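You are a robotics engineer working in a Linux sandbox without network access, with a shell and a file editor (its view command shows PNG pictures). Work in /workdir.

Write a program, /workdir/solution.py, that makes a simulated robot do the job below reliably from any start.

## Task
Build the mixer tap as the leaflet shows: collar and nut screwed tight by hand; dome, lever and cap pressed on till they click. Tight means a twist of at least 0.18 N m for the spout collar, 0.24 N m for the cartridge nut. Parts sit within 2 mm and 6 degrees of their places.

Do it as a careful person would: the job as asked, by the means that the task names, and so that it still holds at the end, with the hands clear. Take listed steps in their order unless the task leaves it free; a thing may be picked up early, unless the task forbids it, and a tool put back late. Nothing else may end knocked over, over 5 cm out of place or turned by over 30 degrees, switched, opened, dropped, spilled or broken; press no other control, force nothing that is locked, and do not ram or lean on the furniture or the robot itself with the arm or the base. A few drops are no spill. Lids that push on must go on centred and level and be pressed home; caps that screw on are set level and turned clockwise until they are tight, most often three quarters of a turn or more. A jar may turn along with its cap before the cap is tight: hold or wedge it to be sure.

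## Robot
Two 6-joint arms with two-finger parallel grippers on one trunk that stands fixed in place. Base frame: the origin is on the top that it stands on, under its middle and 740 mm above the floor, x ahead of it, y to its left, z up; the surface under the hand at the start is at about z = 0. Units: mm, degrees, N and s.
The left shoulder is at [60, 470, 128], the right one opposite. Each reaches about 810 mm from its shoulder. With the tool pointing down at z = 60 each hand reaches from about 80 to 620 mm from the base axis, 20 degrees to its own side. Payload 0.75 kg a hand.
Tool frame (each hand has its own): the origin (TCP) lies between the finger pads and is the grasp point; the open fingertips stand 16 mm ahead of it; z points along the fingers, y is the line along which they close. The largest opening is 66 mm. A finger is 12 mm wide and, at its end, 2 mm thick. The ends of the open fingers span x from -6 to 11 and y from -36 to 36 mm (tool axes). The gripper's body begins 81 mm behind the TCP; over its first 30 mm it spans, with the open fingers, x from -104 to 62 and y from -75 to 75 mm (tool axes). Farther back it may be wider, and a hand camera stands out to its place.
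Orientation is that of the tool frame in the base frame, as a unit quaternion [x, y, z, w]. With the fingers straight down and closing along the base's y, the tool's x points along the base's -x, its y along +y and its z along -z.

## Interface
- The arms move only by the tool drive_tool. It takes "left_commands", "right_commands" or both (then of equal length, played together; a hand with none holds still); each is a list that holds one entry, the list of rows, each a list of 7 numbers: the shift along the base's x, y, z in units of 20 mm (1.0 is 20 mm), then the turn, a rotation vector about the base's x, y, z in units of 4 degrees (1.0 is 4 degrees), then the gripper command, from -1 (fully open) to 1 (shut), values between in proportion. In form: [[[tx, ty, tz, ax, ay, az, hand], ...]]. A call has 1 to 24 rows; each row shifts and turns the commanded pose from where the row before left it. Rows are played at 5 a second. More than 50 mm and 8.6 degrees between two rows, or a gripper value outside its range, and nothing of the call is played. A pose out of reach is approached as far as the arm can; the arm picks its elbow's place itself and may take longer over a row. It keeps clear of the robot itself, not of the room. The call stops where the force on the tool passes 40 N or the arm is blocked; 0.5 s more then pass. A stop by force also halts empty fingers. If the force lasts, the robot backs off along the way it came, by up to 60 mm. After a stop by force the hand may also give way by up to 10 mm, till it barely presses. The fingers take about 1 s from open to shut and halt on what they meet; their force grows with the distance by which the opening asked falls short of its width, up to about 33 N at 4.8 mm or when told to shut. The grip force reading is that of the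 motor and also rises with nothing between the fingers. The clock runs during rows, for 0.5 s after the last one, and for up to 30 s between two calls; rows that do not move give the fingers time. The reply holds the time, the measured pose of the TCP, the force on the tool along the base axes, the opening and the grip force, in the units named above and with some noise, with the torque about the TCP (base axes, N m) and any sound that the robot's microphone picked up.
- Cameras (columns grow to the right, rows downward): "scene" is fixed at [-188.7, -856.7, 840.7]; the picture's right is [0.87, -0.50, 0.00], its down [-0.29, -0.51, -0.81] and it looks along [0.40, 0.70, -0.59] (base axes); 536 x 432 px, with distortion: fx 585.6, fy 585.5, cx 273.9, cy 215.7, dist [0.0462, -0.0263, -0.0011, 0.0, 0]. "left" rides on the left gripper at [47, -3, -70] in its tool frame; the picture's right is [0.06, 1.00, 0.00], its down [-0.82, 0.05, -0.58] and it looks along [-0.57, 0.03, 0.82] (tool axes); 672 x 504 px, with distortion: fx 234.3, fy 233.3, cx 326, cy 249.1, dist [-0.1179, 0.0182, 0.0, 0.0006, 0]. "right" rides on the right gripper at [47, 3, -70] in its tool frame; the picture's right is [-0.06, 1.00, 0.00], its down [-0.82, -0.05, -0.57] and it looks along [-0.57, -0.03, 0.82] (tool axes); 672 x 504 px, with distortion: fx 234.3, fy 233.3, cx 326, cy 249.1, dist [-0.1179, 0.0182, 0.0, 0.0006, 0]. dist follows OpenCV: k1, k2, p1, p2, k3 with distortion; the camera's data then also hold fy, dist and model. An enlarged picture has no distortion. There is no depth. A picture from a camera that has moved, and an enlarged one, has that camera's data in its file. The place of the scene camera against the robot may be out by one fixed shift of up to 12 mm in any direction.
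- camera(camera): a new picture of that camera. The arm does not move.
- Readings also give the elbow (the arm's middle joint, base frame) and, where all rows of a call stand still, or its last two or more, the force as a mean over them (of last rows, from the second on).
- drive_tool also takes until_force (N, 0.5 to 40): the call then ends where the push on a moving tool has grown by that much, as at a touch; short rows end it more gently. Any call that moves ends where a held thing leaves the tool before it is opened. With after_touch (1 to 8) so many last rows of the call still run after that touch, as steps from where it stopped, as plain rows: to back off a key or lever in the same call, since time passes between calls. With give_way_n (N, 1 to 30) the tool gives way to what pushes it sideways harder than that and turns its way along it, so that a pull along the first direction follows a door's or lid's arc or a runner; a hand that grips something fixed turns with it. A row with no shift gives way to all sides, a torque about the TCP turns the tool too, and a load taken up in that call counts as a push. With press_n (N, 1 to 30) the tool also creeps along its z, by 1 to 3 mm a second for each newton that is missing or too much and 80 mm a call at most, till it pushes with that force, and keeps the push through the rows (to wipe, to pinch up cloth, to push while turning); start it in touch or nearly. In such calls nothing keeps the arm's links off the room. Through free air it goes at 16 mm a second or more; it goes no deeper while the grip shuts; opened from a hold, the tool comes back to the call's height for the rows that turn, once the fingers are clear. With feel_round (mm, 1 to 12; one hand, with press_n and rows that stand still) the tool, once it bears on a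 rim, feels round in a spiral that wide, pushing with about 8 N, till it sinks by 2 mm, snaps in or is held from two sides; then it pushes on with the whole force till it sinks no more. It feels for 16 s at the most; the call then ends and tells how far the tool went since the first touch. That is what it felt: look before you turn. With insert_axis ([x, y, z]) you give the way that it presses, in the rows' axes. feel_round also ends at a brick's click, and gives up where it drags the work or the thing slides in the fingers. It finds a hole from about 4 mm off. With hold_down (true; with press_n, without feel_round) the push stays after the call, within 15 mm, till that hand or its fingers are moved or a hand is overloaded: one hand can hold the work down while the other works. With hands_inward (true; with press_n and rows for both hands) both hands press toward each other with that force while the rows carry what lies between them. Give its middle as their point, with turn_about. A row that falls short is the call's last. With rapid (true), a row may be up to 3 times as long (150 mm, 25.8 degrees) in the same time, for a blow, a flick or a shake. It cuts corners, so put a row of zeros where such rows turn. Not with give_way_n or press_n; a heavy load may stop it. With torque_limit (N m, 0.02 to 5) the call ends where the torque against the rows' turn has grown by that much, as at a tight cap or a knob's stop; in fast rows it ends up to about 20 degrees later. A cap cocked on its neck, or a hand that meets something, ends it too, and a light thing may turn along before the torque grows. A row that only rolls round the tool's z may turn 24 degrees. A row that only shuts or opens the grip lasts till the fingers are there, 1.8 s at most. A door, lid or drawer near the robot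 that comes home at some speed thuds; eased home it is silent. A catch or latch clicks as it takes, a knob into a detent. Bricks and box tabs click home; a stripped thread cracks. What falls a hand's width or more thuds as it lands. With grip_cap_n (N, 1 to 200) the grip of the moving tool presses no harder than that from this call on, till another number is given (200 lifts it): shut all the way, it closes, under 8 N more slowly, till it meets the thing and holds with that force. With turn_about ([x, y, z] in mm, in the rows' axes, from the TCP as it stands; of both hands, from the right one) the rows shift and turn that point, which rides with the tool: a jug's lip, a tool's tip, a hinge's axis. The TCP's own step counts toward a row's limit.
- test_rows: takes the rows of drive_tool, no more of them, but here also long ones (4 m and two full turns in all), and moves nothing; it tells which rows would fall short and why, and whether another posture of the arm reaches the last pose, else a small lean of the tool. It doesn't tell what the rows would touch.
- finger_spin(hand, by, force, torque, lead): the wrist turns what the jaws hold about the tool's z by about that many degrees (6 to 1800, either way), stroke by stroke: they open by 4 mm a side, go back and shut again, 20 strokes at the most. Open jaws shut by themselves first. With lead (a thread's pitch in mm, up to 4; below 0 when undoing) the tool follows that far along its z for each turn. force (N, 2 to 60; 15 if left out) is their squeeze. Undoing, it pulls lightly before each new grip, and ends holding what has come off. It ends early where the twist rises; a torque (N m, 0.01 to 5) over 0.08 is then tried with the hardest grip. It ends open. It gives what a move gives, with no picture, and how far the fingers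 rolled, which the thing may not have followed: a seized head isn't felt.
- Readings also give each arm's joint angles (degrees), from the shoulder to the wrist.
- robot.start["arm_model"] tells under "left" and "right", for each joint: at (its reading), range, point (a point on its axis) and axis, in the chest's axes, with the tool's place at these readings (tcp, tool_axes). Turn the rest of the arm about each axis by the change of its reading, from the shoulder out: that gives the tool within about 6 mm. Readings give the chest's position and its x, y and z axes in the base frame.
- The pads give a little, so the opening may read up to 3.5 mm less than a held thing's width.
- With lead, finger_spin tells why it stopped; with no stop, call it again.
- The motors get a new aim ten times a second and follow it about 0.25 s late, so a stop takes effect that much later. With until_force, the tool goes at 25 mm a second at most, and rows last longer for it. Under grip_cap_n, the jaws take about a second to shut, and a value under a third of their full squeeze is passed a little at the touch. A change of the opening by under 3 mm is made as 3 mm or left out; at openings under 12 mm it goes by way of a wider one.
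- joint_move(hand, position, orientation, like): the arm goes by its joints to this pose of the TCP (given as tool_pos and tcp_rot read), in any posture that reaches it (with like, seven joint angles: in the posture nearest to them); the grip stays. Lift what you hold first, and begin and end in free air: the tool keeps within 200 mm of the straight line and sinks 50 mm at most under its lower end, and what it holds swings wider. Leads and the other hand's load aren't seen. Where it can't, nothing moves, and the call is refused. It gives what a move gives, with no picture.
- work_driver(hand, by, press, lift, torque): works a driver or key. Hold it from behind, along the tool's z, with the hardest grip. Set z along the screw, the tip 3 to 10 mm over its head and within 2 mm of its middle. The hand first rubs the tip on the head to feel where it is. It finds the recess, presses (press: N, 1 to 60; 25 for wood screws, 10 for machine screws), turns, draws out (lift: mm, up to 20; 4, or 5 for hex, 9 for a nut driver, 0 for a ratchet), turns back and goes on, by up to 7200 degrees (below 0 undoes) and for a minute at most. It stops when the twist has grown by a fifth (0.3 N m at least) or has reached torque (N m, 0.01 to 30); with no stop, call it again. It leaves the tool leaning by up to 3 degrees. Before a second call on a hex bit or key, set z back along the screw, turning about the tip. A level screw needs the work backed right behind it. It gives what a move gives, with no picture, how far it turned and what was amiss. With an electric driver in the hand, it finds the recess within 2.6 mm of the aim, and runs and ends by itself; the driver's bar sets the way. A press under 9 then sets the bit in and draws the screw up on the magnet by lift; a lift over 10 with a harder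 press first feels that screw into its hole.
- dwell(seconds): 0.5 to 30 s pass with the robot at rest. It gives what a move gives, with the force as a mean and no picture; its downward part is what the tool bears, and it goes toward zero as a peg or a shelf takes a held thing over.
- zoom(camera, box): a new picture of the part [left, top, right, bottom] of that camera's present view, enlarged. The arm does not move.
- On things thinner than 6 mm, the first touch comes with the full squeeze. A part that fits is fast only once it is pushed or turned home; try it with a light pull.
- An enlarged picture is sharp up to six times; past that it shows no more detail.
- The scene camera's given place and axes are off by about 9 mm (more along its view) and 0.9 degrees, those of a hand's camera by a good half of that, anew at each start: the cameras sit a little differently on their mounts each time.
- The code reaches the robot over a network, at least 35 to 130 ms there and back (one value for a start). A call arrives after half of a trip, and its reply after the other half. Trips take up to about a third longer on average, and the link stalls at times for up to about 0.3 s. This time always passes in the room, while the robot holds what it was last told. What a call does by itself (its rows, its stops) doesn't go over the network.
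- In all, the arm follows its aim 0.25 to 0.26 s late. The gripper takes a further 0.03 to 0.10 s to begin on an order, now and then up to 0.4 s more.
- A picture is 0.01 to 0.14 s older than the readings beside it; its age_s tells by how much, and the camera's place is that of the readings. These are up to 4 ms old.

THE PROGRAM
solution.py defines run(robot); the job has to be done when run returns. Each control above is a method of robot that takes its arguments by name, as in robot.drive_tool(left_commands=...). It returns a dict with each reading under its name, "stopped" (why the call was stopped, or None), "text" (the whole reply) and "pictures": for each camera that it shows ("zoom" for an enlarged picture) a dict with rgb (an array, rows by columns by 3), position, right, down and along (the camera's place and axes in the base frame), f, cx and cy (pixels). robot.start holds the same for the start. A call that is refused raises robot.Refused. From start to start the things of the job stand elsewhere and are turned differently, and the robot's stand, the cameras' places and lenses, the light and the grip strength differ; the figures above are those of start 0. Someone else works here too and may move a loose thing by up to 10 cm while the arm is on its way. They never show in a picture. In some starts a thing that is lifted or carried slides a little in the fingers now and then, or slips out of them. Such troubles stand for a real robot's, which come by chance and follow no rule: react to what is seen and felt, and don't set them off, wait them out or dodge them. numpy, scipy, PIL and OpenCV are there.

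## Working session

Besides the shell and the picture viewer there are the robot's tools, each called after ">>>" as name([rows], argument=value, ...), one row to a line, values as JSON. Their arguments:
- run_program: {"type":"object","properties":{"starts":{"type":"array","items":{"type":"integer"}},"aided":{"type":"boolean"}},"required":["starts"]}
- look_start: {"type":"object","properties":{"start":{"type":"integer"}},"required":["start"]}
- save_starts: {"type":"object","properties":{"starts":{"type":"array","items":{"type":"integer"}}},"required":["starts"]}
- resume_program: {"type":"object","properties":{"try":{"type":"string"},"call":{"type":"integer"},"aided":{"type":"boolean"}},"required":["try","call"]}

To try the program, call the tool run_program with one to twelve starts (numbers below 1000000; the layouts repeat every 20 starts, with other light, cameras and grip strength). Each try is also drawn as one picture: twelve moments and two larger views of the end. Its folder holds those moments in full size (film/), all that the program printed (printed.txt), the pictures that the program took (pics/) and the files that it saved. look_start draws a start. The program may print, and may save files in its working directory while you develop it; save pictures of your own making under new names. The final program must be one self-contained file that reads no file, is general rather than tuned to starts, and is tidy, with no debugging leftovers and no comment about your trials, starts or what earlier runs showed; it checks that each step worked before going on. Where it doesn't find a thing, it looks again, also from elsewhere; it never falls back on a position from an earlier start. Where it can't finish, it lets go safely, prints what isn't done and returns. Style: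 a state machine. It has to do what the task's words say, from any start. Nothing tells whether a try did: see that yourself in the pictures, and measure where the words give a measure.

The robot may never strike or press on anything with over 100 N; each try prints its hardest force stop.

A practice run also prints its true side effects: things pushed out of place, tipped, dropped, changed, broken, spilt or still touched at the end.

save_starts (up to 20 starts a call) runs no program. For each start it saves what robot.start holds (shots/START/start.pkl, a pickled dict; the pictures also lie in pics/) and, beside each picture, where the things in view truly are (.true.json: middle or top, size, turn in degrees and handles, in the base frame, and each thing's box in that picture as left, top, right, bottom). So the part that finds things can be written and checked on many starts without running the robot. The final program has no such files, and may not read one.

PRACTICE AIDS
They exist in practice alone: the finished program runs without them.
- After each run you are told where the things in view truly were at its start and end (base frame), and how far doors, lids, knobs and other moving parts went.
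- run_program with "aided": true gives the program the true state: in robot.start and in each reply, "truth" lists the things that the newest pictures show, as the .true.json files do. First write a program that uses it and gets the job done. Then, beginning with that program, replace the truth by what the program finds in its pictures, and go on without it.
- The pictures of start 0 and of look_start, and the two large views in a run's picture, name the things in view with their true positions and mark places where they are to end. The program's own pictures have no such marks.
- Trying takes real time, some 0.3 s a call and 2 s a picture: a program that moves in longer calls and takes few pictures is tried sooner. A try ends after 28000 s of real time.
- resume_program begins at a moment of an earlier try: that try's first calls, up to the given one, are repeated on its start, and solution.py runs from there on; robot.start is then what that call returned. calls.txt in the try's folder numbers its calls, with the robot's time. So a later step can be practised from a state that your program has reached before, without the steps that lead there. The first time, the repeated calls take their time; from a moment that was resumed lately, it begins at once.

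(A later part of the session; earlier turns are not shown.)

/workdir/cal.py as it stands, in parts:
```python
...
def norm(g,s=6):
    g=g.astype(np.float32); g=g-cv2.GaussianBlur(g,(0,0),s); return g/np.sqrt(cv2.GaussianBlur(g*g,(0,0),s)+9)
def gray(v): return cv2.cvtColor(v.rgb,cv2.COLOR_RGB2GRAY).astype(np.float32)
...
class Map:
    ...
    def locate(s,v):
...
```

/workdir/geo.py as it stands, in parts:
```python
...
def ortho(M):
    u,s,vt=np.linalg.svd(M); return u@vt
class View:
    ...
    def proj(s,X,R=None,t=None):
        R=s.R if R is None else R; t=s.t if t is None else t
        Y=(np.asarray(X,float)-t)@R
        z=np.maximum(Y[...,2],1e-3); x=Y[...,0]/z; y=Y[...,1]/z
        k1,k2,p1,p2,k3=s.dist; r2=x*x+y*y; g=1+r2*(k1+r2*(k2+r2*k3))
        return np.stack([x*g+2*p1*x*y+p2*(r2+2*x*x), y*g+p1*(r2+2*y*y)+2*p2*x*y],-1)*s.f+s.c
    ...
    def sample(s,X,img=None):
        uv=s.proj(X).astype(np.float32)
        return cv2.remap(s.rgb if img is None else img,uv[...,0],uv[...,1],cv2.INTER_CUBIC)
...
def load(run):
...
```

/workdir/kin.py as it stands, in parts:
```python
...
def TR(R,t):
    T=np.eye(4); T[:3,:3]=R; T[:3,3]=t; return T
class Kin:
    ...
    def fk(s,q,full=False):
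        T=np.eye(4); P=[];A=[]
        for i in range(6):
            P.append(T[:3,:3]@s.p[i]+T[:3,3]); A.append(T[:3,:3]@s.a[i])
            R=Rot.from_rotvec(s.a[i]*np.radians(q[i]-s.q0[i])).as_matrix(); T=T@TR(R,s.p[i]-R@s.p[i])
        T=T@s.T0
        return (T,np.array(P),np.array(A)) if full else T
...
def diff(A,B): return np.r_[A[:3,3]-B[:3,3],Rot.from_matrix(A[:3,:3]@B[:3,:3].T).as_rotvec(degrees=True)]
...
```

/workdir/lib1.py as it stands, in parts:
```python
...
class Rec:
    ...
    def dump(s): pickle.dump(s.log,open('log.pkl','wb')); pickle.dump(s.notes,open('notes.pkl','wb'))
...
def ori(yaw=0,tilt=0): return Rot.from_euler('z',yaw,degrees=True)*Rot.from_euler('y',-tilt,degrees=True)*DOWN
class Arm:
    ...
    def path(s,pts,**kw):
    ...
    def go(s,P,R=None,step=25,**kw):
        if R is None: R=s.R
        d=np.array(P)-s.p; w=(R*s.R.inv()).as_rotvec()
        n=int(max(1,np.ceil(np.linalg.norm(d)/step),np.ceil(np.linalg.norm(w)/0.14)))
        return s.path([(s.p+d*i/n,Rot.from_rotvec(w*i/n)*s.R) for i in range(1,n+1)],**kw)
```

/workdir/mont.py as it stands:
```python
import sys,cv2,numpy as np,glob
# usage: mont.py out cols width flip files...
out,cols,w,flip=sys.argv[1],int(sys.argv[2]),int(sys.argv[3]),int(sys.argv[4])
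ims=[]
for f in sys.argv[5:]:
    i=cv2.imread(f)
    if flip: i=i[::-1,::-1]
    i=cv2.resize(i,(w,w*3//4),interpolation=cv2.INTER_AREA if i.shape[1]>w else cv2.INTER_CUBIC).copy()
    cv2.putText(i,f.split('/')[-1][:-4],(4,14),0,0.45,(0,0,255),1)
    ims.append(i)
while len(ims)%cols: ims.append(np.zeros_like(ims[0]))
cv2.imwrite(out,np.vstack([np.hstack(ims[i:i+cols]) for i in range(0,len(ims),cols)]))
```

```bash
cd /workdir; cat >> kin.py <<'EOF'
def ik(k,T,q):
    q=np.array(q,float)
    for _ in range(20):
        F,P,A=k.fk(q,True); e=diff(T,F)
        Jm=np.vstack([np.cross(A,F[:3,3]-P).T*np.pi/180,A.T]); dq=np.linalg.solve(Jm.T@Jm+1e-6*np.eye(6),Jm.T@e); q+=dq
        if abs(dq).max()<1e-4: break
    return q
EOF
python3 - <<'EOF'
from kin import *
np.set_printoptions(precision=2,suppress=True,linewidth=170)
run='006_start0'
log=pickle.load(open(f'runs/{run}/log.pkl','rb')); N=pickle.load(open(f'runs/{run}/notes.pkl','rb'))
K={h:Kin(log[0][2],h) for h in('left','right')}
for i,h,p,R in N[2:147:2]:
    r=log[i][2]; q=np.array(r[h+'_joint angles'])[J]; qc=ik(K[h],TR(R,p),q)
    print(i,p,np.array(r[h+'_tool_pos']),q,q-qc,r[h+'_contact_force'])
for n,kw,r in log[148:151]: print(n,r['right_tool_pos'],r['right_contact_force'])
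EOF
```

```text
3 [370. -15. 230.] [368.5 -17.6 228.3] [55.3 17.8 71.   1.2 61.5 -0.9] [-0.43 -0.55  1.04  1.21 -0.23 -0.86] [-1.8, -4.3, -2.1]
5 [372. -15. 230.] [369.5 -16.5 228.8] [55.3 18.2 70.3  1.2 61.8 -0.9] [-0.22 -0.4   0.71  1.09 -0.05 -0.63] [-2.9, -3.4, -1.7]
7 [374. -15. 230.] [371.3 -16.2 228.1] [55.1 18.5 70.   1.3 61.9 -1.1] [-0.21 -0.35  0.79  1.07 -0.08 -0.59] [-2.5, -4.3, -0.6]
9 [376. -15. 230.] [373.4 -16.  229. ] [54.9 18.8 69.4  1.4 62.2 -1.4] [-0.21 -0.3   0.57  1.05  0.09 -0.66] [-2.7, -3.7, -1.7]
11 [378. -15. 230.] [375.6 -16.  228.5] [54.7 19.  69.1  1.5 62.2 -1.6] [-0.2  -0.36  0.66  1.04 -0.05 -0.63] [-3.7, -3.1, -2.1]
13 [380. -15. 230.] [378.2 -16.  228.1] [54.4 19.4 68.7  1.7 62.3 -2. ] [-0.3  -0.21  0.65  1.12 -0.08 -0.8 ] [-1.4, -3.6, -1.1]
15 [382. -15. 230.] [379.5 -16.4 229. ] [54.3 19.5 68.4  1.7 62.5 -2.2] [-0.19 -0.37  0.75  1.01 -0.02 -0.77] [-2.8, -3.3, -2.0]
17 [380. -15. 230.] [379.6 -16.4 229. ] [54.3 19.5 68.3  1.8 62.5 -2.2] [-0.4  -0.11  0.25  1.22  0.12 -1.  ] [-0.9, -2.4, -0.7]
19 [378. -15. 230.] [379.3 -16.2 228.8] [54.3 19.5 68.4  1.7 62.5 -1.9] [-0.6   0.14 -0.04  1.24  0.25 -0.93] [1.3, 0.3, 1.6]
21 [376. -15. 230.] [378.4 -16.5 226.5] [54.4 19.5 68.7  1.7 62.5 -1.8] [-0.71  0.4  -0.13  1.35  0.39 -1.06] [2.0, 0.7, 1.7]
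23 [374. -15. 230.] [375.3 -16.  223. ] [54.7 19.5 69.3  1.5 62.3 -1.4] [-0.61  0.65  0.09  1.27  0.32 -0.89] [1.8, 2.3, 0.9]
25 [372. -15. 230.] [374.1 -15.5 222. ] [54.9 19.4 69.5  1.4 62.3 -1.2] [-0.62  0.8  -0.09  1.29  0.45 -0.93] [0.8, 2.8, 0.7]
27 [370. -15. 230.] [372.6 -15.1 221.7] [55.1 19.4 69.6  1.3 62.2 -1. ] [-0.63  1.05 -0.36  1.31  0.47 -0.96] [3.0, 3.8, 0.7]
29 [368. -15. 230.] [371.2 -14.7 220.4] [55.3 19.3 69.9  1.2 62.1 -0.8] [-0.64  1.19 -0.43  1.33  0.49 -1.  ] [2.6, 3.5, 1.1]
31 [366. -15. 230.] [368.7 -15.2 217.8] [55.5 19.2 70.5  1.1 61.9 -0.6] [-0.65  1.34 -0.19  1.35  0.41 -1.05] [3.8, 4.8, 0.2]
33 [364. -15. 230.] [366.3 -14.6 217.7] [55.8 19.  70.8  0.9 61.8 -0.3] [-0.57  1.38 -0.25  1.27  0.43 -0.99] [4.1, 4.1, 1.5]
35 [362. -15. 230.] [363.7 -15.  217.6] [56.  18.6 71.5  0.8 61.5  0. ] [-0.58  1.22  0.09  1.29  0.25 -0.93] [3.9, 5.0, 1.3]
37 [360. -15. 230.] [362.4 -14.9 217.6] [56.2 18.4 71.7  0.7 61.5  0.1] [-0.6   1.25 -0.06  1.31  0.36 -1.08] [3.4, 5.0, 0.9]
39 [358. -15. 230.] [360.5 -15.  217.7] [56.4 18.1 72.1  0.6 61.3  0.4] [-0.61  1.19 -0.01  1.34  0.27 -1.03] [3.7, 5.0, 1.3]
41 [360. -15. 230.] [360.3 -15.1 217.8] [56.4 18.1 72.1  0.5 61.3  0.4] [-0.4   0.95  0.34  1.11  0.16 -0.78] [1.2, 2.2, -0.4]
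43 [362. -15. 230.] [360.4 -14.8 218.7] [56.4 18.1 72.   0.6 61.3  0.3] [-0.18  0.72  0.59  1.09  0.05 -0.63] [-1.0, -1.8, -1.4]
45 [364. -15. 230.] [362.2 -14.6 222.8] [56.2 18.1 71.5  0.7 61.4  0. ] [-0.17  0.48  0.45  1.07  0.03 -0.69] [-0.4, -1.7, -1.4]
47 [366. -15. 230.] [363.5 -15.2 222.9] [56.  18.1 71.4  0.8 61.5 -0.3] [-0.15  0.24  0.71  1.05  0.01 -0.75] [-1.7, -1.9, -1.0]
49 [368. -15. 230.] [365.8 -15.7 225.1] [55.7 18.1 71.   1.  61.6 -0.5] [-0.24 -0.01  0.67  1.13 -0.01 -0.7 ] [-1.6, -2.2, -1.4]
51 [370. -15. 230.] [366.9 -16.1 226.6] [55.6 18.1 70.8  1.1 61.7 -0.7] [-0.13 -0.25  0.84  1.11 -0.03 -0.66] [-3.0, -3.4, -1.5]
53 [370. -13. 230.] [368.1 -14.4 229.2] [55.6 18.4 69.9  1.1 62.  -0.7] [-0.28 -0.32  0.49  1.19  0.09 -0.83] [-3.0, -4.1, -1.9]
55 [370. -11. 230.] [368.7 -13.4 229.3] [55.6 18.6 69.6  1.1 62.1 -0.7] [-0.42 -0.48  0.74  1.27 -0.   -0.99] [-1.9, -3.4, -2.2]
57 [370.  -9. 230.] [369.8 -12.  228.8] [55.6 19.  69.   1.  62.2 -0.5] [-0.56 -0.45  0.7   1.25 -0.09 -0.94] [-2.7, -3.9, -2.1]
59 [370.  -7. 230.] [370.1 -10.1 228.4] [55.7 19.4 68.5  1.  62.4 -0.4] [-0.6  -0.42  0.77  1.32 -0.09 -1.  ] [-2.6, -3.5, -2.2]
61 [370.  -5. 230.] [370.2  -8.7 228.4] [55.8 19.7 68.2  0.9 62.5 -0.3] [-0.64 -0.5   1.04  1.3  -0.19 -1.05] [-2.5, -4.6, -2.6]
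63 [370.  -3. 230.] [370.7  -6.2 228.7] [55.9 20.2 67.3  0.8 62.8 -0.1] [-0.67 -0.38  0.72  1.28 -0.09 -1.01] [-2.4, -4.2, -1.2]
65 [370.  -5. 230.] [370.1  -5.8 228.6] [56.  20.2 67.3  0.8 62.8  0. ] [-0.44  0.    0.14  1.2   0.11 -0.75] [-0.6, -2.0, -0.9]
67 [370.  -7. 230.] [369.7  -6.3 226.9] [56.  20.2 67.6  0.8 62.8 -0.1] [-0.3   0.38 -0.13  1.12  0.31 -0.7 ] [1.7, 2.1, 1.7]
69 [370.  -9. 230.] [368.7  -7.6 221.3] [56.  20.2 68.4  0.8 62.5 -0.3] [-0.16  0.75  0.1   1.05  0.21 -0.74] [2.1, 3.9, 2.2]
71 [370. -11. 230.] [369.6  -9.1 219.4] [55.8 20.2 68.8  0.9 62.4 -0.5] [-0.22  1.12 -0.06  1.07  0.3  -0.79] [2.2, 4.5, 1.5]
73 [370. -13. 230.] [369.5 -10.  217.2] [55.8 20.1 69.2  1.  62.3 -0.5] [-0.08  1.38 -0.21  1.09  0.39 -0.63] [2.3, 5.9, 1.3]
75 [370. -15. 230.] [369.6 -12.4 217. ] [55.6 19.8 69.7  1.1 62.1 -0.7] [-0.13  1.45 -0.26  1.11  0.37 -0.66] [3.1, 4.8, 0.6]
77 [370. -17. 230.] [370.  -13.9 217.8] [55.4 19.5 70.   1.1 62.1 -0.8] [-0.19  1.51 -0.5   1.02  0.55 -0.6 ] [2.5, 5.4, 2.5]
79 [370. -19. 230.] [371.  -17.3 218. ] [55.1 19.  70.7  1.3 61.8 -1.1] [-0.34  1.37 -0.34  1.14  0.43 -0.74] [3.2, 4.9, 2.2]
81 [370. -21. 230.] [370.7 -18.9 217.8] [55.  18.7 71.2  1.4 61.7 -1.3] [-0.3   1.42 -0.37  1.16  0.5  -0.77] [4.3, 5.2, 2.3]
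83 [370. -23. 230.] [370.3 -20.8 217.9] [54.9 18.3 71.8  1.4 61.5 -1.4] [-0.25  1.38 -0.29  1.07  0.47 -0.7 ] [2.6, 5.0, 2.0]
85 [370. -25. 230.] [370.1 -23.1 217.9] [54.7 17.9 72.5  1.5 61.3 -1.7] [-0.3   1.33 -0.11  1.09  0.44 -0.83] [3.4, 4.9, 2.1]
87 [370. -27. 230.] [370.5 -24.8 218.1] [54.6 17.7 72.8  1.6 61.2 -1.9] [-0.25  1.47 -0.32  1.1   0.5  -0.86] [3.6, 4.7, 0.6]
89 [370. -25. 230.] [370.3 -25.2 218.8] [54.6 17.5 72.9  1.6 61.1 -1.9] [-0.4   0.93  0.29  1.19  0.24 -1.03] [1.4, 1.5, -0.1]
91 [370. -23. 230.] [370.4 -25.1 219.3] [54.6 17.5 72.8  1.6 61.1 -1.7] [-0.55  0.58  0.71  1.27  0.07 -1.  ] [-0.9, -1.0, -2.1]
93 [370. -21. 230.] [371.  -23.4 223.5] [54.7 17.5 72.3  1.5 61.1 -1.5] [-0.6   0.22  0.73  1.26 -0.1  -0.97] [-1.3, -2.1, -1.7]
95 [370. -19. 230.] [370.7 -22.2 226.7] [54.8 17.5 71.7  1.5 61.4 -1.4] [-0.64 -0.13  0.66  1.34  0.03 -1.04] [-2.1, -3.1, -2.2]
97 [370. -17. 230.] [370.8 -20.5 228.5] [54.9 17.6 71.2  1.4 61.5 -1.2] [-0.69 -0.39  0.7   1.32 -0.05 -1.  ] [-2.9, -3.3, -1.4]
99 [370. -15. 230.] [370.3 -18.  229.1] [55.1 18.  70.6  1.3 61.8 -1. ] [-0.63 -0.35  0.64  1.31  0.07 -0.96] [-3.2, -4.3, -2.4]
101 [370. -15. 232.] [370.2 -18.  229.6] [55.1 18.  70.4  1.3 62.  -1. ] [-0.63 -0.37  0.84  1.31 -0.12 -0.96] [-2.2, -4.0, -2.1]
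103 [370. -15. 234.] [370.  -17.8 232.3] [55.2 18.  69.9  1.3 62.4 -1. ] [-0.53 -0.38  0.75  1.31 -0.11 -0.96] [-2.4, -3.7, -2.5]
105 [370. -15. 236.] [370.3 -17.5 233.8] [55.2 18.1 69.5  1.3 62.7 -1. ] [-0.53 -0.3   0.76  1.31 -0.2  -0.96] [-2.2, -4.2, -1.4]
107 [370. -15. 238.] [369.5 -18.  233.8] [55.2 18.1 69.4  1.2 62.9 -0.9] [-0.53 -0.33  1.08  1.21 -0.4  -0.86] [-2.0, -3.0, -2.3]
109 [370. -15. 240.] [369.8 -17.5 237.5] [55.2 18.1 68.7  1.2 63.5 -0.9] [-0.53 -0.35  0.81  1.21 -0.19 -0.86] [-2.4, -4.6, -2.2]
111 [370. -15. 242.] [370.  -17.2 240.2] [55.2 18.2 68.1  1.2 64.  -0.8] [-0.53 -0.29  0.63  1.21 -0.09 -0.76] [-2.9, -4.4, -2.5]
113 [370. -15. 240.] [370.1 -17.  240.1] [55.2 18.3 68.1  1.2 64.  -0.8] [-0.53 -0.15  0.21  1.21  0.31 -0.76] [-2.5, -4.0, -0.2]
115 [370. -15. 238.] [370.3 -16.7 239.5] [55.2 18.3 68.2  1.2 63.7 -0.9] [-0.53 -0.13 -0.12  1.21  0.4  -0.86] [-0.4, 0.3, 1.5]
117 [370. -15. 236.] [370.3 -16.5 236.2] [55.2 18.3 68.7  1.2 63.2 -0.9] [-0.53 -0.1  -0.04  1.21  0.3  -0.86] [0.4, 1.6, 1.6]
119 [370. -15. 234.] [370.2 -16.5 233.7] [55.2 18.3 69.2  1.2 62.8 -0.9] [-0.53 -0.08  0.05  1.21  0.29 -0.86] [0.5, 1.3, 1.4]
121 [370. -15. 232.] [370.2 -16.6 231.3] [55.2 18.3 69.6  1.2 62.4 -0.9] [-0.53 -0.07  0.04  1.21  0.28 -0.86] [0.4, 1.8, 1.7]
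123 [370. -15. 230.] [370.2 -16.4 228.8] [55.2 18.3 70.1  1.2 62.  -0.9] [-0.53 -0.05  0.14  1.21  0.27 -0.86] [1.8, 0.6, 2.0]
125 [370. -15. 228.] [370.3 -16.  228.3] [55.2 18.3 70.2  1.2 61.7 -0.9] [-0.53 -0.04 -0.16  1.21  0.36 -0.87] [1.2, 0.7, 1.8]
127 [370. -15. 226.] [370.3 -16.5 225.1] [55.2 18.3 70.8  1.2 61.2 -0.9] [-0.53 -0.03  0.05  1.21  0.25 -0.87] [0.2, 1.4, 1.8]
129 [370. -15. 224.] [370.5 -16.1 224.7] [55.3 18.4 70.9  1.2 61.  -0.9] [-0.43  0.07 -0.25  1.21  0.43 -0.87] [0.3, 1.5, 1.0]
131 [370. -15. 222.] [370.3 -16.  222.2] [55.3 18.4 71.3  1.2 60.6 -0.9] [-0.43  0.08 -0.23  1.21  0.41 -0.87] [0.0, 1.7, 1.7]
133 [370. -15. 220.] [370.6 -15.7 221.4] [55.3 18.4 71.5  1.2 60.4 -0.9] [-0.43  0.08 -0.41  1.21  0.59 -0.87] [0.2, 1.5, 0.9]
135 [370. -15. 218.] [370.7 -15.6 218.7] [55.3 18.4 72.   1.2 59.9 -0.9] [-0.43  0.07 -0.29  1.21  0.47 -0.87] [0.8, 1.4, 2.6]
137 [370. -15. 220.] [370.4 -16.2 217.6] [55.3 18.4 72.1  1.2 59.9 -0.9] [-0.43  0.08  0.19  1.21  0.09 -0.87] [0.1, -1.0, -0.5]
139 [370. -15. 222.] [370.1 -16.7 217.4] [55.3 18.4 72.1  1.2 60.1 -0.9] [-0.43  0.08  0.57  1.21 -0.09 -0.87] [-1.2, -2.5, -1.2]
141 [370. -15. 224.] [369.5 -17.1 217.3] [55.3 18.4 72.   1.2 60.4 -0.9] [-0.43  0.07  0.85  1.21 -0.17 -0.87] [-1.5, -2.5, -0.8]
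143 [370. -15. 226.] [369.7 -16.7 220.3] [55.3 18.4 71.5  1.2 60.9 -0.9] [-0.43  0.07  0.75  1.21 -0.05 -0.87] [-1.8, -2.6, -1.0]
145 [370. -15. 228.] [369.8 -16.6 223. ] [55.3 18.4 71.   1.2 61.3 -0.9] [-0.43  0.06  0.64  1.21 -0.04 -0.87] [-2.2, -2.5, -2.6]
147 [370. -15. 230.] [369.6 -16.8 223.5] [55.3 18.4 70.8  1.2 61.5 -0.9] [-0.43  0.05  0.84  1.21 -0.23 -0.86] [-1.2, -3.3, -2.3]
dwell [369.6, -16.8, 224.3] [-0.1, -1.3, -1.8]
dwell [369.6, -16.7, 224.7] [-0.6, -1.2, -1.3]
dwell [369.6, -16.3, 224.6] [0.0, -1.7, -1.5]
```

```bash
cd /workdir; cat > cal2.py <<'EOF'
import sys
from cal import *
from kin import *
for run,by in (('006_start0',-15),('006_start3',-65),('005_start1',-15)):
    log,V=load(run); m=Map([370,by]); d=pickle.load(open('map0.pkl','rb')); m.sum,m.w=d['sum'],d['w']
    out=[]
    for v in V:
        if v.kind=='scene': continue
        n=m.locate(v)
        if n>=30: out.append(dict(h=v.cam,n=n,err=v.err,q=np.array(v.read[v.cam+'_joint angles'])[J],T=TR(v.R,v.t),T0=TR(v.R0,v.t0),read=v.read,i=v.i,prev=[np.array(r[v.cam+'_joint angles'])[J] for _,_,r in log[:v.i] if 'time_s' in r]))
    print(run,len(V),len(out),np.median([o['err'] for o in out]))
    pickle.dump((log[0][2],out),open(f'cal_{run}.pkl','wb'))
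EOF
time python3 cal2.py
cat > cal3.py <<'EOF'
from kin import *
np.set_printoptions(precision=2,suppress=True,linewidth=170)
def torque(k,q):
    F,P,A=k.fk(q,True); tau=np.zeros(6)
    for m,c,n in ((0.8,(P[1]+P[2])/2,2),(0.9,(P[2]+P[4])/2,3),(0.9,F[:3,3]-120*F[:3,2],6)):
        for j in range(n): tau[j]+=np.cross(c-P[j],[0,0,-9.81*m])@A[j]/1000
    return tau
for run in ('006_start0','006_start3','005_start1'):
    st,O=pickle.load(open(f'cal_{run}.pkl','rb'))
    for h in('left','right'):
        k=Kin(st,h); o=[x for x in O if x['h']==h and x['n']>60]
        M=np.mean([np.linalg.inv(k.fk(x['q']))@x['T0'] for x in o],0); M[:3,:3]=ortho(M[:3,:3])
        for x in o:
            x['q2']=ik(k,x['T0']@np.linalg.inv(M),x['q']); x['tau']=torque(k,x['q2'])
            s=np.zeros(6); q=x['prev'][0].copy()
            for p in x['prev'][1:]:
                s=np.clip(s+(p-q)/0.3,-1,1); q=p
            x['s']=s
        for name,w in (('off',(0,0)),('off+sag',(1,0)),('off+sag+back',(1,1))):
            def res(p,pr=True):
                E=TR(Rot.from_rotvec(np.radians(p[9:12])).as_matrix(),p[6:9])
                r=np.array([diff(k.fk(x['q2']+p[:6]+w[0]*p[12:18]*x['tau']+w[1]*p[18:24]*x['s'])@M@E,x['T'])*[1,1,1,3,3,3] for x in o])
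                return np.r_[r.ravel(),p*0.03] if pr else r/[1,1,1,3,3,3]
            p=least_squares(res,np.zeros(24)).x; r=res(p,False)
            print(run,h,len(o),name,'rms',r.std(0),'off',p[:6],'mount',p[6:12],*(['sag',p[12:18]] if w[0] else []),*(['back',p[18:]] if w[1] else []))
EOF
time python3 cal3.py
```

```text
006_start0 63 62 0.042303933226545874
006_start3 63 62 0.0396363653491153
005_start1 51 50 0.0343474157284292
real	1m35.255s
user	1m31.641s
sys	0m3.416s
Traceback (most recent call last):
  File "/workdir/cal3.py", line 15, in <module>
    s=np.zeros(6); q=x['prev'][0].copy()
                     ~~~~~~~~~^^^
IndexError: list index out of range

real	0m1.456s
user	0m1.321s
sys	0m0.213s
```

```bash
cd /workdir; sed -i "s/if x\['h'\]==h and x\['n'\]>60/if x['h']==h and x['n']>60 and x['prev']/" cal3.py; time python3 cal3.py
```

```text
006_start0 left 30 off rms [0.72 0.68 0.86 0.15 0.18 0.19] off [-0.06  0.44  0.44 -0.48  0.24  2.09] mount [-1.77 -4.07  3.68  0.67  0.04 -0.71]
006_start0 left 30 off+sag rms [0.62 0.47 0.6  0.17 0.13 0.13] off [-0.02  0.82 -0.5  -0.54  0.37  2.09] mount [-1.71 -3.56  4.5   0.25  0.03 -0.8 ] sag [ 0.   -0.06  0.22  1.51  1.    0.98]
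006_start0 left 30 off+sag+back rms [0.58 0.44 0.52 0.16 0.12 0.13] off [-0.01  0.82 -0.26 -0.57  0.35  2.08] mount [-1.64 -3.67  4.46  0.26  0.04 -0.84] sag [ 0.   -0.06  0.16  1.3   1.05  1.05] back [-0.   -0.05 -0.08 -0.07 -0.02 -0.02]
006_start0 right 30 off rms [0.69 1.27 0.83 0.16 0.14 0.23] off [ 1.56 -0.06  0.96 -2.96 -2.55  1.19] mount [ 6.07 -8.65 -6.96  0.01  2.67 -2.85]
006_start0 right 30 off+sag rms [0.54 1.03 0.6  0.21 0.13 0.14] off [ 1.54 -0.6  -0.19 -2.83 -2.33  1.17] mount [ 5.99 -8.7  -5.15 -0.33  2.64 -2.84] sag [0.   0.07 0.28 1.98 1.02 1.31]
006_start0 right 30 off+sag+back rms [0.53 0.94 0.56 0.2  0.13 0.16] off [ 1.54 -0.62  0.17 -2.87 -2.37  1.12] mount [ 5.88 -8.67 -4.83 -0.33  2.6  -2.8 ] sag [-0.    0.06  0.2   1.68  1.38  1.49] back [ 0.05 -0.01 -0.06 -0.06  0.01  0.03]
006_start3 left 30 off rms [0.67 1.18 0.81 0.17 0.19 0.22] off [ 1.29 -0.1   0.56 -2.11 -2.63 -0.48] mount [ 0.85  2.25 -2.6  -0.2   0.47  0.04]
006_start3 left 30 off+sag rms [0.58 1.11 0.58 0.12 0.17 0.11] off [ 1.29 -0.48  2.08 -2.12 -2.53 -0.48] mount [ 0.87  2.65 -1.21 -0.68  0.48  0.04] sag [-0.    0.04 -0.36  2.02  1.47  2.06]
006_start3 left 30 off+sag+back rms [0.53 1.06 0.59 0.13 0.17 0.11] off [ 1.3  -0.46  2.16 -2.15 -2.61 -0.48] mount [ 0.89  2.76 -1.26 -0.71  0.48  0.  ] sag [-0.    0.04 -0.38  2.02  1.9   1.85] back [-0.   -0.03 -0.06 -0.02  0.05 -0.  ]
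006_start3 right 30 off rms [0.79 1.01 0.85 0.13 0.18 0.18] off [-1.31 -0.03  0.54  2.92 -0.39 -0.65] mount [ 1.07 -5.35 -5.94 -0.38  1.45 -0.94]
006_start3 right 30 off+sag rms [0.76 0.84 0.8  0.15 0.2  0.11] off [-1.31 -0.18  0.61  2.98 -0.23 -0.68] mount [ 1.02 -5.43 -4.85 -0.66  1.41 -0.88] sag [ 0.    0.02 -0.03  1.5   0.87 -0.15]
006_start3 right 30 off+sag+back rms [0.64 0.86 0.71 0.16 0.21 0.11] off [-1.3  -0.11  1.28  2.96 -0.27 -0.72] mount [ 0.88 -5.34 -4.84 -0.67  1.37 -0.85] sag [ 0.   -0.   -0.19  1.28  1.1  -0.12] back [ 0.01 -0.02 -0.09 -0.06 -0.02 -0.01]
005_start1 left 24 off rms [0.66 0.56 0.71 0.09 0.1  0.1 ] off [ 0.78  0.02  0.53 -1.81 -1.43  0.35] mount [-2.26 -4.57 14.43  0.29 -0.94  1.23]
005_start1 left 24 off+sag rms [0.53 0.52 0.62 0.11 0.1  0.1 ] off [ 0.77  0.39  0.9  -1.84 -1.38  0.38] mount [-2.34 -4.52 14.4   0.25 -1.    1.23] sag [ 0.   -0.04 -0.11  2.03  2.67 -0.07]
005_start1 left 24 off+sag+back rms [0.46 0.52 0.53 0.09 0.09 0.1 ] off [ 0.8   0.26  2.03 -1.88 -1.48  0.35] mount [-2.26 -4.34 14.1   0.27 -1.01  1.18] sag [ 0.   -0.03 -0.38  1.99  1.12 -0.06] back [-0.02 -0.07 -0.1  -0.02 -0.06 -0.07]
005_start1 right 24 off rms [1.35 1.06 3.75 0.71 0.48 0.14] off [-1.19 -0.82  0.96  3.73 -1.39  0.18] mount [ 0.21 -6.92 -4.94 -0.06 -0.13 -0.12]
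005_start1 right 24 off+sag rms [0.98 0.82 3.5  0.64 0.49 0.14] off [-1.19 -0.77 -5.73  3.65 -1.11  0.26] mount [ 0.36 -7.4  -4.25 -0.07 -0.05 -0.18] sag [0.   0.01 1.69 2.9  7.87 1.13]
005_start1 right 24 off+sag+back rms [0.91 1.05 3.21 0.56 0.46 0.13] off [-1.14 -1.31 -4.35  3.58 -1.31  0.15] mount [ 0.12 -6.81 -4.78 -0.05 -0.01  0.01] sag [-0.    0.07  1.38  3.21  9.41  0.88] back [ 0.03 -0.27 -0.33  0.12 -0.23  0.01]
real	1m18.097s
user	1m17.723s
sys	0m0.145s
```

```bash
cd /workdir
cat lib1.py > solution.py; cat >> solution.py <<'EOF'
def zoom(robot,h,u,v,w): return robot.zoom(camera=h,box=[int(max(0,u-w)),int(max(0,v-w*.75)),int(min(672,u+w)),int(min(504,v+w*.75))])
def main(robot):
    L,R=Arm(robot,'left'),Arm(robot,'right')
    by=[t for t in robot.start['truth'] if t['name']=='tap body'][0]['centre'][1]
    R.go([270,by-200,130],ori(30,0)); L.go([270,by+260,130],ori(-30,0))
    for g in (-1,-0.3,0.4,1):
        R.g=g; R.path([(R.p,R.R)]*5); robot.camera(camera='right'); zoom(robot,'right',326,240,130)
        print(R.last['right_opening'],R.last['right_tool_pos'])
    R.g=-1
    # right hand seen from the left hand, side on
    R.go([250,-60,150],ori(0,0)); L.go([250,100,150],ori(-90,55)); 
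    robot.camera(camera='left'); zoom(robot,'left',326,250,200)
    R.go([250,-60,150],ori(80,0)); 
    robot.camera(camera='left'); zoom(robot,'left',326,250,200)
    R.go([270,by-200,180],ori(30,0));
    L.go([250,200,150],ori(-40,20))
    for P,Q in (([400,by+270,130],ori(-40,10)),([430,by+260,110],ori(-80,40)),([330,by+220,140],ori(-20,10)),([330,by+90,170],ori(-60,45)),([290,by+60,120],ori(-40,50))):
        L.go(P,Q); robot.camera(camera='left'); zoom(robot,'left',326,200,170)
EOF
```

```text
(no output)
```

>>> run_program(starts=[0], aided=true)

```text
start 0: the program ran to its end; ended at 34 s after 38 calls; force stops 0; side effects: none; picture: runs/007_start0/film.png
truly, at the start (base frame, mm): slide ring middle [470.0, 255.0, 27.0], turned 180.0 degrees; tap spout middle [416.0, 155.0, 52.0], turned -90.0 degrees; slide ring middle [380.0, 255.0, 27.0], turned 180.0 degrees; tap cartridge middle [479.0, -133.0, 54.0], turned 5.0 degrees; spout collar middle [261.0, 224.0, 19.0], turned 115.0 degrees; cartridge nut middle [420.0, -175.0, 23.0], turned -90.0 degrees; dome cover middle [488.0, -208.0, 22.0], turned -101.0 degrees; tap lever middle [447.0, -275.0, 32.0], turned -90.0 degrees; lever cap middle [330.0, -265.0, 26.0], turned -90.0 degrees; tap body middle [370.0, -15.0, 87.0], turned -90.0 degrees; tap parts board middle [370.0, -15.0, 31.0], turned -90.0 degrees; mixer tap leaflet middle [672.0, -90.0, 133.0], turned -93.0 degrees
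truly, at the end (base frame, mm): slide ring middle [470.0, 255.0, 27.0], turned 180.0 degrees; tap spout middle [416.0, 155.0, 52.0], turned -90.0 degrees; tap cartridge middle [479.0, -133.0, 54.0], turned 5.0 degrees; spout collar middle [261.0, 224.0, 19.0], turned 115.0 degrees; cartridge nut middle [420.0, -175.0, 23.0], turned -90.0 degrees; dome cover middle [488.0, -208.0, 22.0], turned -101.0 degrees; tap lever middle [447.0, -275.0, 32.0], turned -90.0 degrees; lever cap middle [330.0, -265.0, 26.0], turned -90.0 degrees; tap body middle [370.0, -15.0, 87.0], turned -90.0 degrees; tap parts board middle [370.0, -15.0, 31.0], turned -90.0 degrees; mixer tap leaflet middle [672.0, -90.0, 133.0], turned -93.0 degrees
65.9 [267.8, -215.3, 130.0]
43.0 [268.0, -215.6, 130.2]
19.9 [267.7, -215.4, 130.3]
0.0 [268.0, -215.6, 130.4]
```

```bash
cd /workdir; python3 mont.py v/a.png 4 500 1 $(ls runs/007_start0/pics/*zoom.png) runs/007_start0/film/04*
```

```text
(no output)
```

View /workdir/v/a.png

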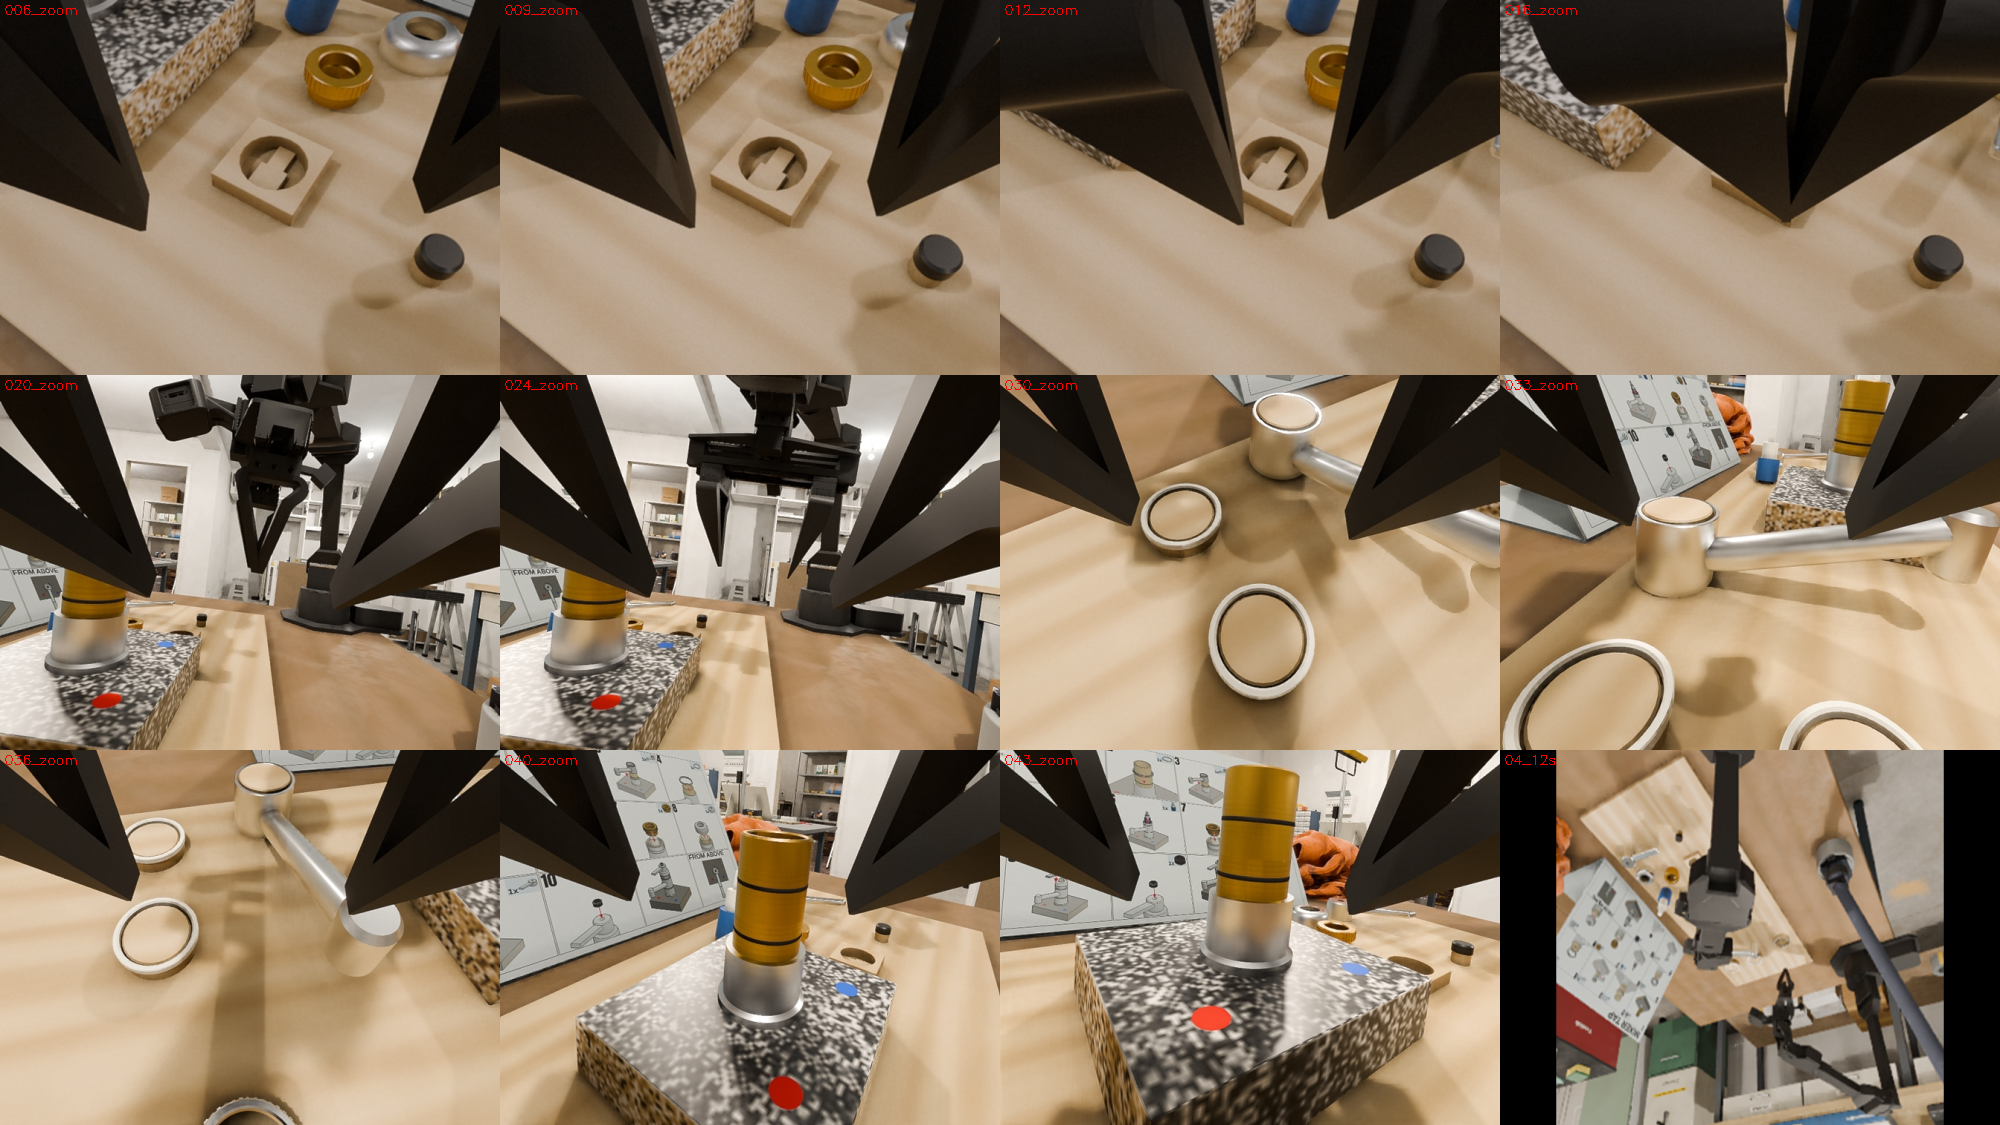

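```bash
cd /workdir; cat > meas.py <<'EOF'
from cal import *
from kin import *
def getmap(by):
    m=Map([370,by]); d=pickle.load(open('map0.pkl','rb')); m.sum,m.w=d['sum'],d['w']; return m
def heat(views,c,rs,zs,arc=70,axis=np.eye(3)):
    H=np.zeros((len(zs),len(rs)))
    for v in views:
        g=cv2.GaussianBlur(v.rgb.astype(np.float32),(0,0),0.8); gx=cv2.Sobel(g,-1,1,0)/8; gy=cv2.Sobel(g,-1,0,1)/8
        d=(v.t-c)@axis; a0=np.arctan2(d[1],d[0]); a=a0+np.radians(np.linspace(-arc,arc,61))
        for i,z in enumerate(zs):
            f=lambda a:v.proj(c+np.stack([rs[:,None]*np.cos(a),rs[:,None]*np.sin(a),np.full((len(rs),len(a)),z)],-1)@axis.T)
            u=f(a).astype(np.float32); t=f(a+1e-3)-f(a); t/=np.linalg.norm(t,axis=-1,keepdims=True)
            G=cv2.remap(gx,u[...,0],u[...,1],1)*t[...,1:]-cv2.remap(gy,u[...,0],u[...,1],1)*t[...,:1]
            H[i]+=np.log1p(np.linalg.norm(G,axis=-1)/2).mean(1)
    return H/len(views)
def peaks(H,rs,zs,n=14):
    from scipy.ndimage import maximum_filter
    P=np.argwhere(H==maximum_filter(H,7)); P=sorted(P,key=lambda p:-H[tuple(p)])[:n]
    return sorted([(round(zs[i],1),round(rs[j],1),round(H[i,j],2)) for i,j in P])
def side(v,c,w,z0,z1,res=0.15,off=0):
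    d=v.t-c; d[2]=0; d/=np.linalg.norm(d); e=np.array([-d[1],d[0],0])
    s,z=np.meshgrid(np.arange(-w,w,res),np.arange(z1,z0,-res))
    im=v.sample(np.array([c[0],c[1],0])+d*off+s[...,None]*e+z[...,None]*[0,0,1.]).copy()
    for zz in range(int(np.ceil(z0/5)*5),int(z1),5):
        y=int((z1-zz)/res); cv2.line(im,(0,y),(14 if zz%10 else 28,y),(255,0,0),1)
        if zz%10==0: cv2.putText(im,str(zz),(30,y+4),0,.4,(255,0,0),1); cv2.line(im,(im.shape[1]//2-6,y),(im.shape[1]//2+6,y),(255,0,0),1)
    for ss in range(-int(w//5*5),int(w),5):
        x=int((ss+w)/res); cv2.line(im,(x,0),(x,10 if ss%10 else 20),(255,0,0),1)
    return im
EOF
python3 - <<'EOF'
from meas import *
log,V=load('007_start0'); m=getmap(-15)
Z=[]
for a,b in zip(V,V[1:]):
    if b.kind=='zoom' and a.cam==b.cam:
        n=m.locate(a); 
        if n<20: continue
        b.R,b.t=a.R.copy(),a.t.copy(); n2=m.locate(b)
        print(a.file[-13:],n,n2,np.round(b.t-a.t,2),np.round(Rot.from_matrix(a.R.T@b.R).as_rotvec(degrees=True),2))
        if n2>40: Z.append(b)
c=np.array([370,-15,0.])
rs=np.arange(15,35,.1); zs=np.arange(40,166,.1)
log2,V2=load('006_start0'); W=[]
for v in V2[3::3]:
    if m.locate(v)>100: W.append(v)
print([tuple(map(float,p)) for p in peaks(heat(Z[-2:]*4+W,c,rs,zs,80),rs,zs,20)])
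cv2.imwrite('v/a.png',np.hstack([side(Z[-1],c,40,35,170),side(Z[-2],c,40,35,170)])[:,:,::-1])
EOF
```

```text
005_right.png 70 34 [-0.19 -0.13  0.72] [ 0.17 -0.13 -0.09]
008_right.png 43 16 [ 0.13 -2.29  1.34] [ 0.18  0.26 -0.15]
015_right.png 54 13 [-3.48 -1.11  7.17] [ 0.51 -1.03 -0.51]
/019_left.png 140 102 [-0.3  -0.44  0.28] [-0.07  0.07 -0.26]
/023_left.png 139 102 [-0.18  0.06  0.46] [ 0.13 -0.   -0.06]
/029_left.png 37 0 [ 345.51 -490.17 -131.3 ] [ 59.74 -69.11  65.85]
/035_left.png 82 0 [ 761.08  -41.04 -135.43] [ 51.8  -62.27  38.  ]
/039_left.png 144 137 [ 0.15 -0.82 -0.02] [-0.05 -0.05 -0.26]
/042_left.png 134 137 [ 0.76 -0.37 -0.55] [-0.33  0.09  0.35]
[(40.0, 24.9, 2.06), (40.1, 26.8, 2.03), (40.4, 28.5, 2.03), (41.9, 28.8, 1.99), (42.7, 24.7, 2.31), (46.9, 28.9, 2.97), (48.9, 25.6, 2.67), (51.5, 30.4, 2.09), (53.3, 31.3, 2.04), (81.3, 21.2, 2.35), (82.4, 26.1, 2.39), (92.1, 16.6, 2.11), (92.8, 18.3, 2.12), (93.0, 22.3, 2.62), (95.4, 21.5, 2.5), (125.1, 22.3, 2.6), (125.8, 18.6, 2.04), (127.7, 21.8, 2.42), (154.1, 22.0, 2.43), (155.5, 18.3, 2.95)]
```

View /workdir/v/a.png

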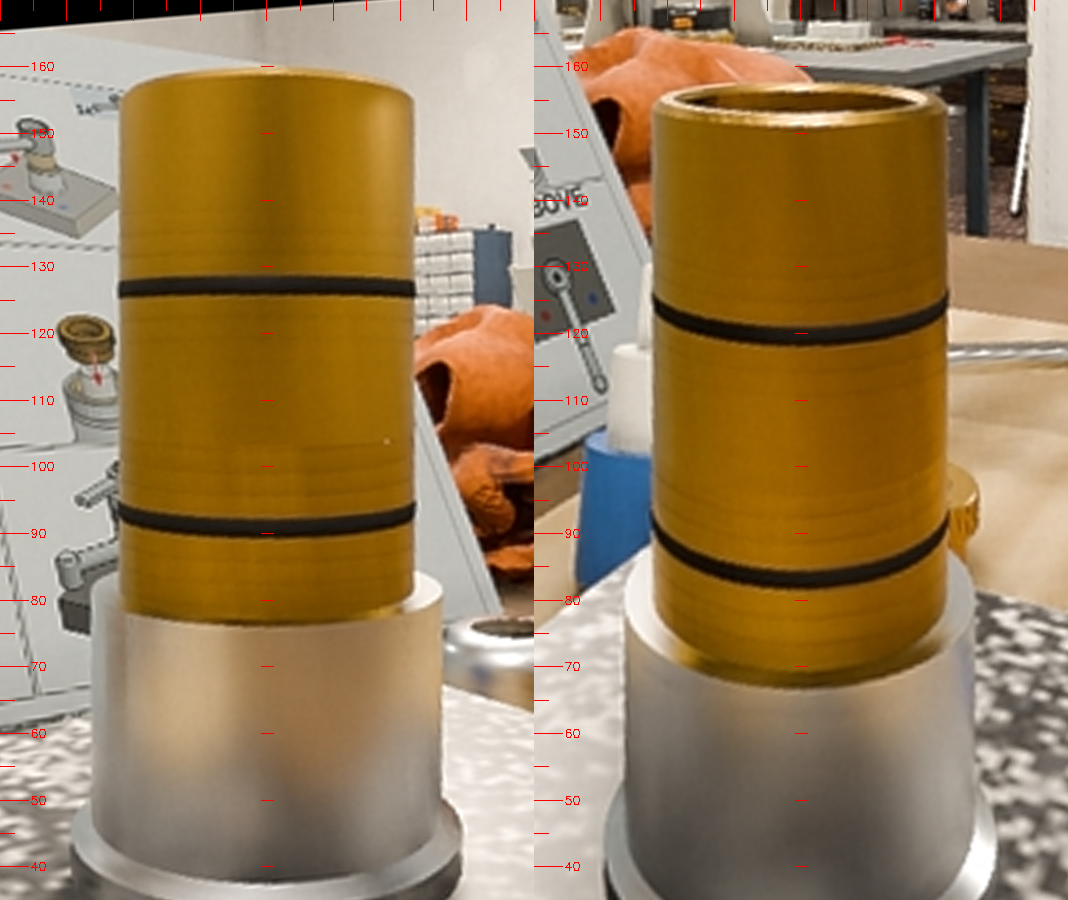

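```bash
cd /workdir; python3 - <<'EOF'
from meas import *
log,V=load('007_start0'); m=getmap(-15)
for a,b in zip(V,V[1:]):
    if b.kind=='zoom' and a.cam==b.cam: print(np.round(b.t0-a.t0,2),np.round(Rot.from_matrix(a.R0.T@b.R0).as_rotvec(degrees=True),2),b.f,b.c,b.rgb.shape)
a,b=V[-2:]; m.locate(a); b.R,b.t=a.R.copy(),a.t.copy(); m.locate(b)
x,z=np.meshgrid(np.arange(280,460,.2),np.arange(55,-10,-.2))
im=a.sample(np.stack([x,70+0*x,z],-1)).copy()
for zz in range(-5,55,5): y=int((55-zz)/.2); cv2.line(im,(0,y),(30,y),(255,0,0)); cv2.line(im,(200,y),(230,y),(255,0,0));cv2.putText(im,str(zz),(30,y+4),0,.4,(255,0,0),1)
# compare zoom and normal with the same pose
b.R,b.t=a.R.copy(),a.t.copy()
for a,b in ((V[-2],V[-1]),(V[-4],V[-3]),(V[3],V[4])):
  b.R,b.t=a.R.copy(),a.t.copy()
  u,v=np.meshgrid(np.arange(672.),np.arange(504.)); P=b.t+100*b.ray(np.stack([u,v],-1)); A=a.sample(P,gray(a)); B=cv2.GaussianBlur(gray(b),(0,0),1)[:504]
  for i in (70,250,430):
    o=[]
    for j in (70,200,336,470,600):
        r=cv2.matchTemplate(A[i-56:i+56,j-56:j+56],B[i-50:i+50,j-50:j+50],cv2.TM_CCOEFF_NORMED); p,q=np.unravel_index(r.argmax(),r.shape)
        o.append('(%.2f %.2f)'%tuple((np.array(sub(r,p,q))-6)[::-1]*a.f[0]/b.f[0]) if 0<p<12 and 0<q<12 else '-')
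    print(*o)
cv2.imwrite('v/a.png',im[:,:,::-1])
EOF
```

```text
[0. 0. 0.] [-0.  0.  0.] [567.4 567.4] [336.4 278.7] (506, 672, 3)
[0. 0. 0.] [0. 0. 0.] [567.4 567.4] [336.4 278.7] (506, 672, 3)
[ 0.  -0.1  0. ] [0. 0. 0.] [567.4 567.4] [336.4 278.7] (506, 672, 3)
[0. 0. 0.] [0. 0. 0.] [567.4 567.4] [336.4 278.7] (506, 672, 3)
[ 0.  -0.1  0. ] [-0.05  0.04 -0.06] [338.2 338.2] [336.9 251. ] (506, 672, 3)
[0. 0. 0.] [0. 0. 0.] [338.2 338.2] [336.9 251. ] (506, 672, 3)
[ 0.1 -0.1  0. ] [-0.   -0.01  0.01] [401. 401.] [336.9 356.1] (506, 672, 3)
[-0.1 -0.3 -0.2] [-0.09 -0.15 -0.03] [401. 401.] [336.9 356.1] (506, 672, 3)
[0.1 0.  0. ] [ 0.04  0.03 -0.  ] [401. 401.] [336.9 356.1] (506, 672, 3)
[ 0.  -0.1  0. ] [-0.02  0.01 -0.06] [401. 401.] [336.9 356.1] (506, 672, 3)
[ 0.4  0.  -0.4] [-0.15 -0.02  0.24] [401. 401.] [336.9 356.1] (506, 672, 3)
(3.02 1.60) (2.48 2.18) (1.92 2.44) (0.84 2.77) (0.69 2.95)
(1.81 0.59) (0.72 0.58) (1.61 1.40) (0.60 1.71) (0.33 2.15)
(0.04 -0.50) (-0.36 0.68) (0.25 0.58) (0.40 1.67) (0.16 -0.18)
(-0.70 2.16) (-1.01 1.53) (-1.48 1.28) (-2.02 1.16) (-2.10 0.29)
(-0.11 1.11) (-0.72 0.72) (-0.98 0.58) (-0.95 0.01) (-0.90 -0.40)
(0.53 -1.22) (-0.41 0.38) (-0.17 0.29) (-0.15 -0.01) (-0.39 -0.77)
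(-0.68 -0.06) (-0.37 -0.28) (0.92 0.70) (-2.25 -1.63) (0.41 0.00)
(-0.74 -0.08) (0.03 -0.69) (-0.48 -0.32) (-0.13 -0.01) -
(-0.65 -0.33) (-0.20 -0.35) (-0.33 -0.33) (-0.35 -0.45) (-0.05 0.12)
```

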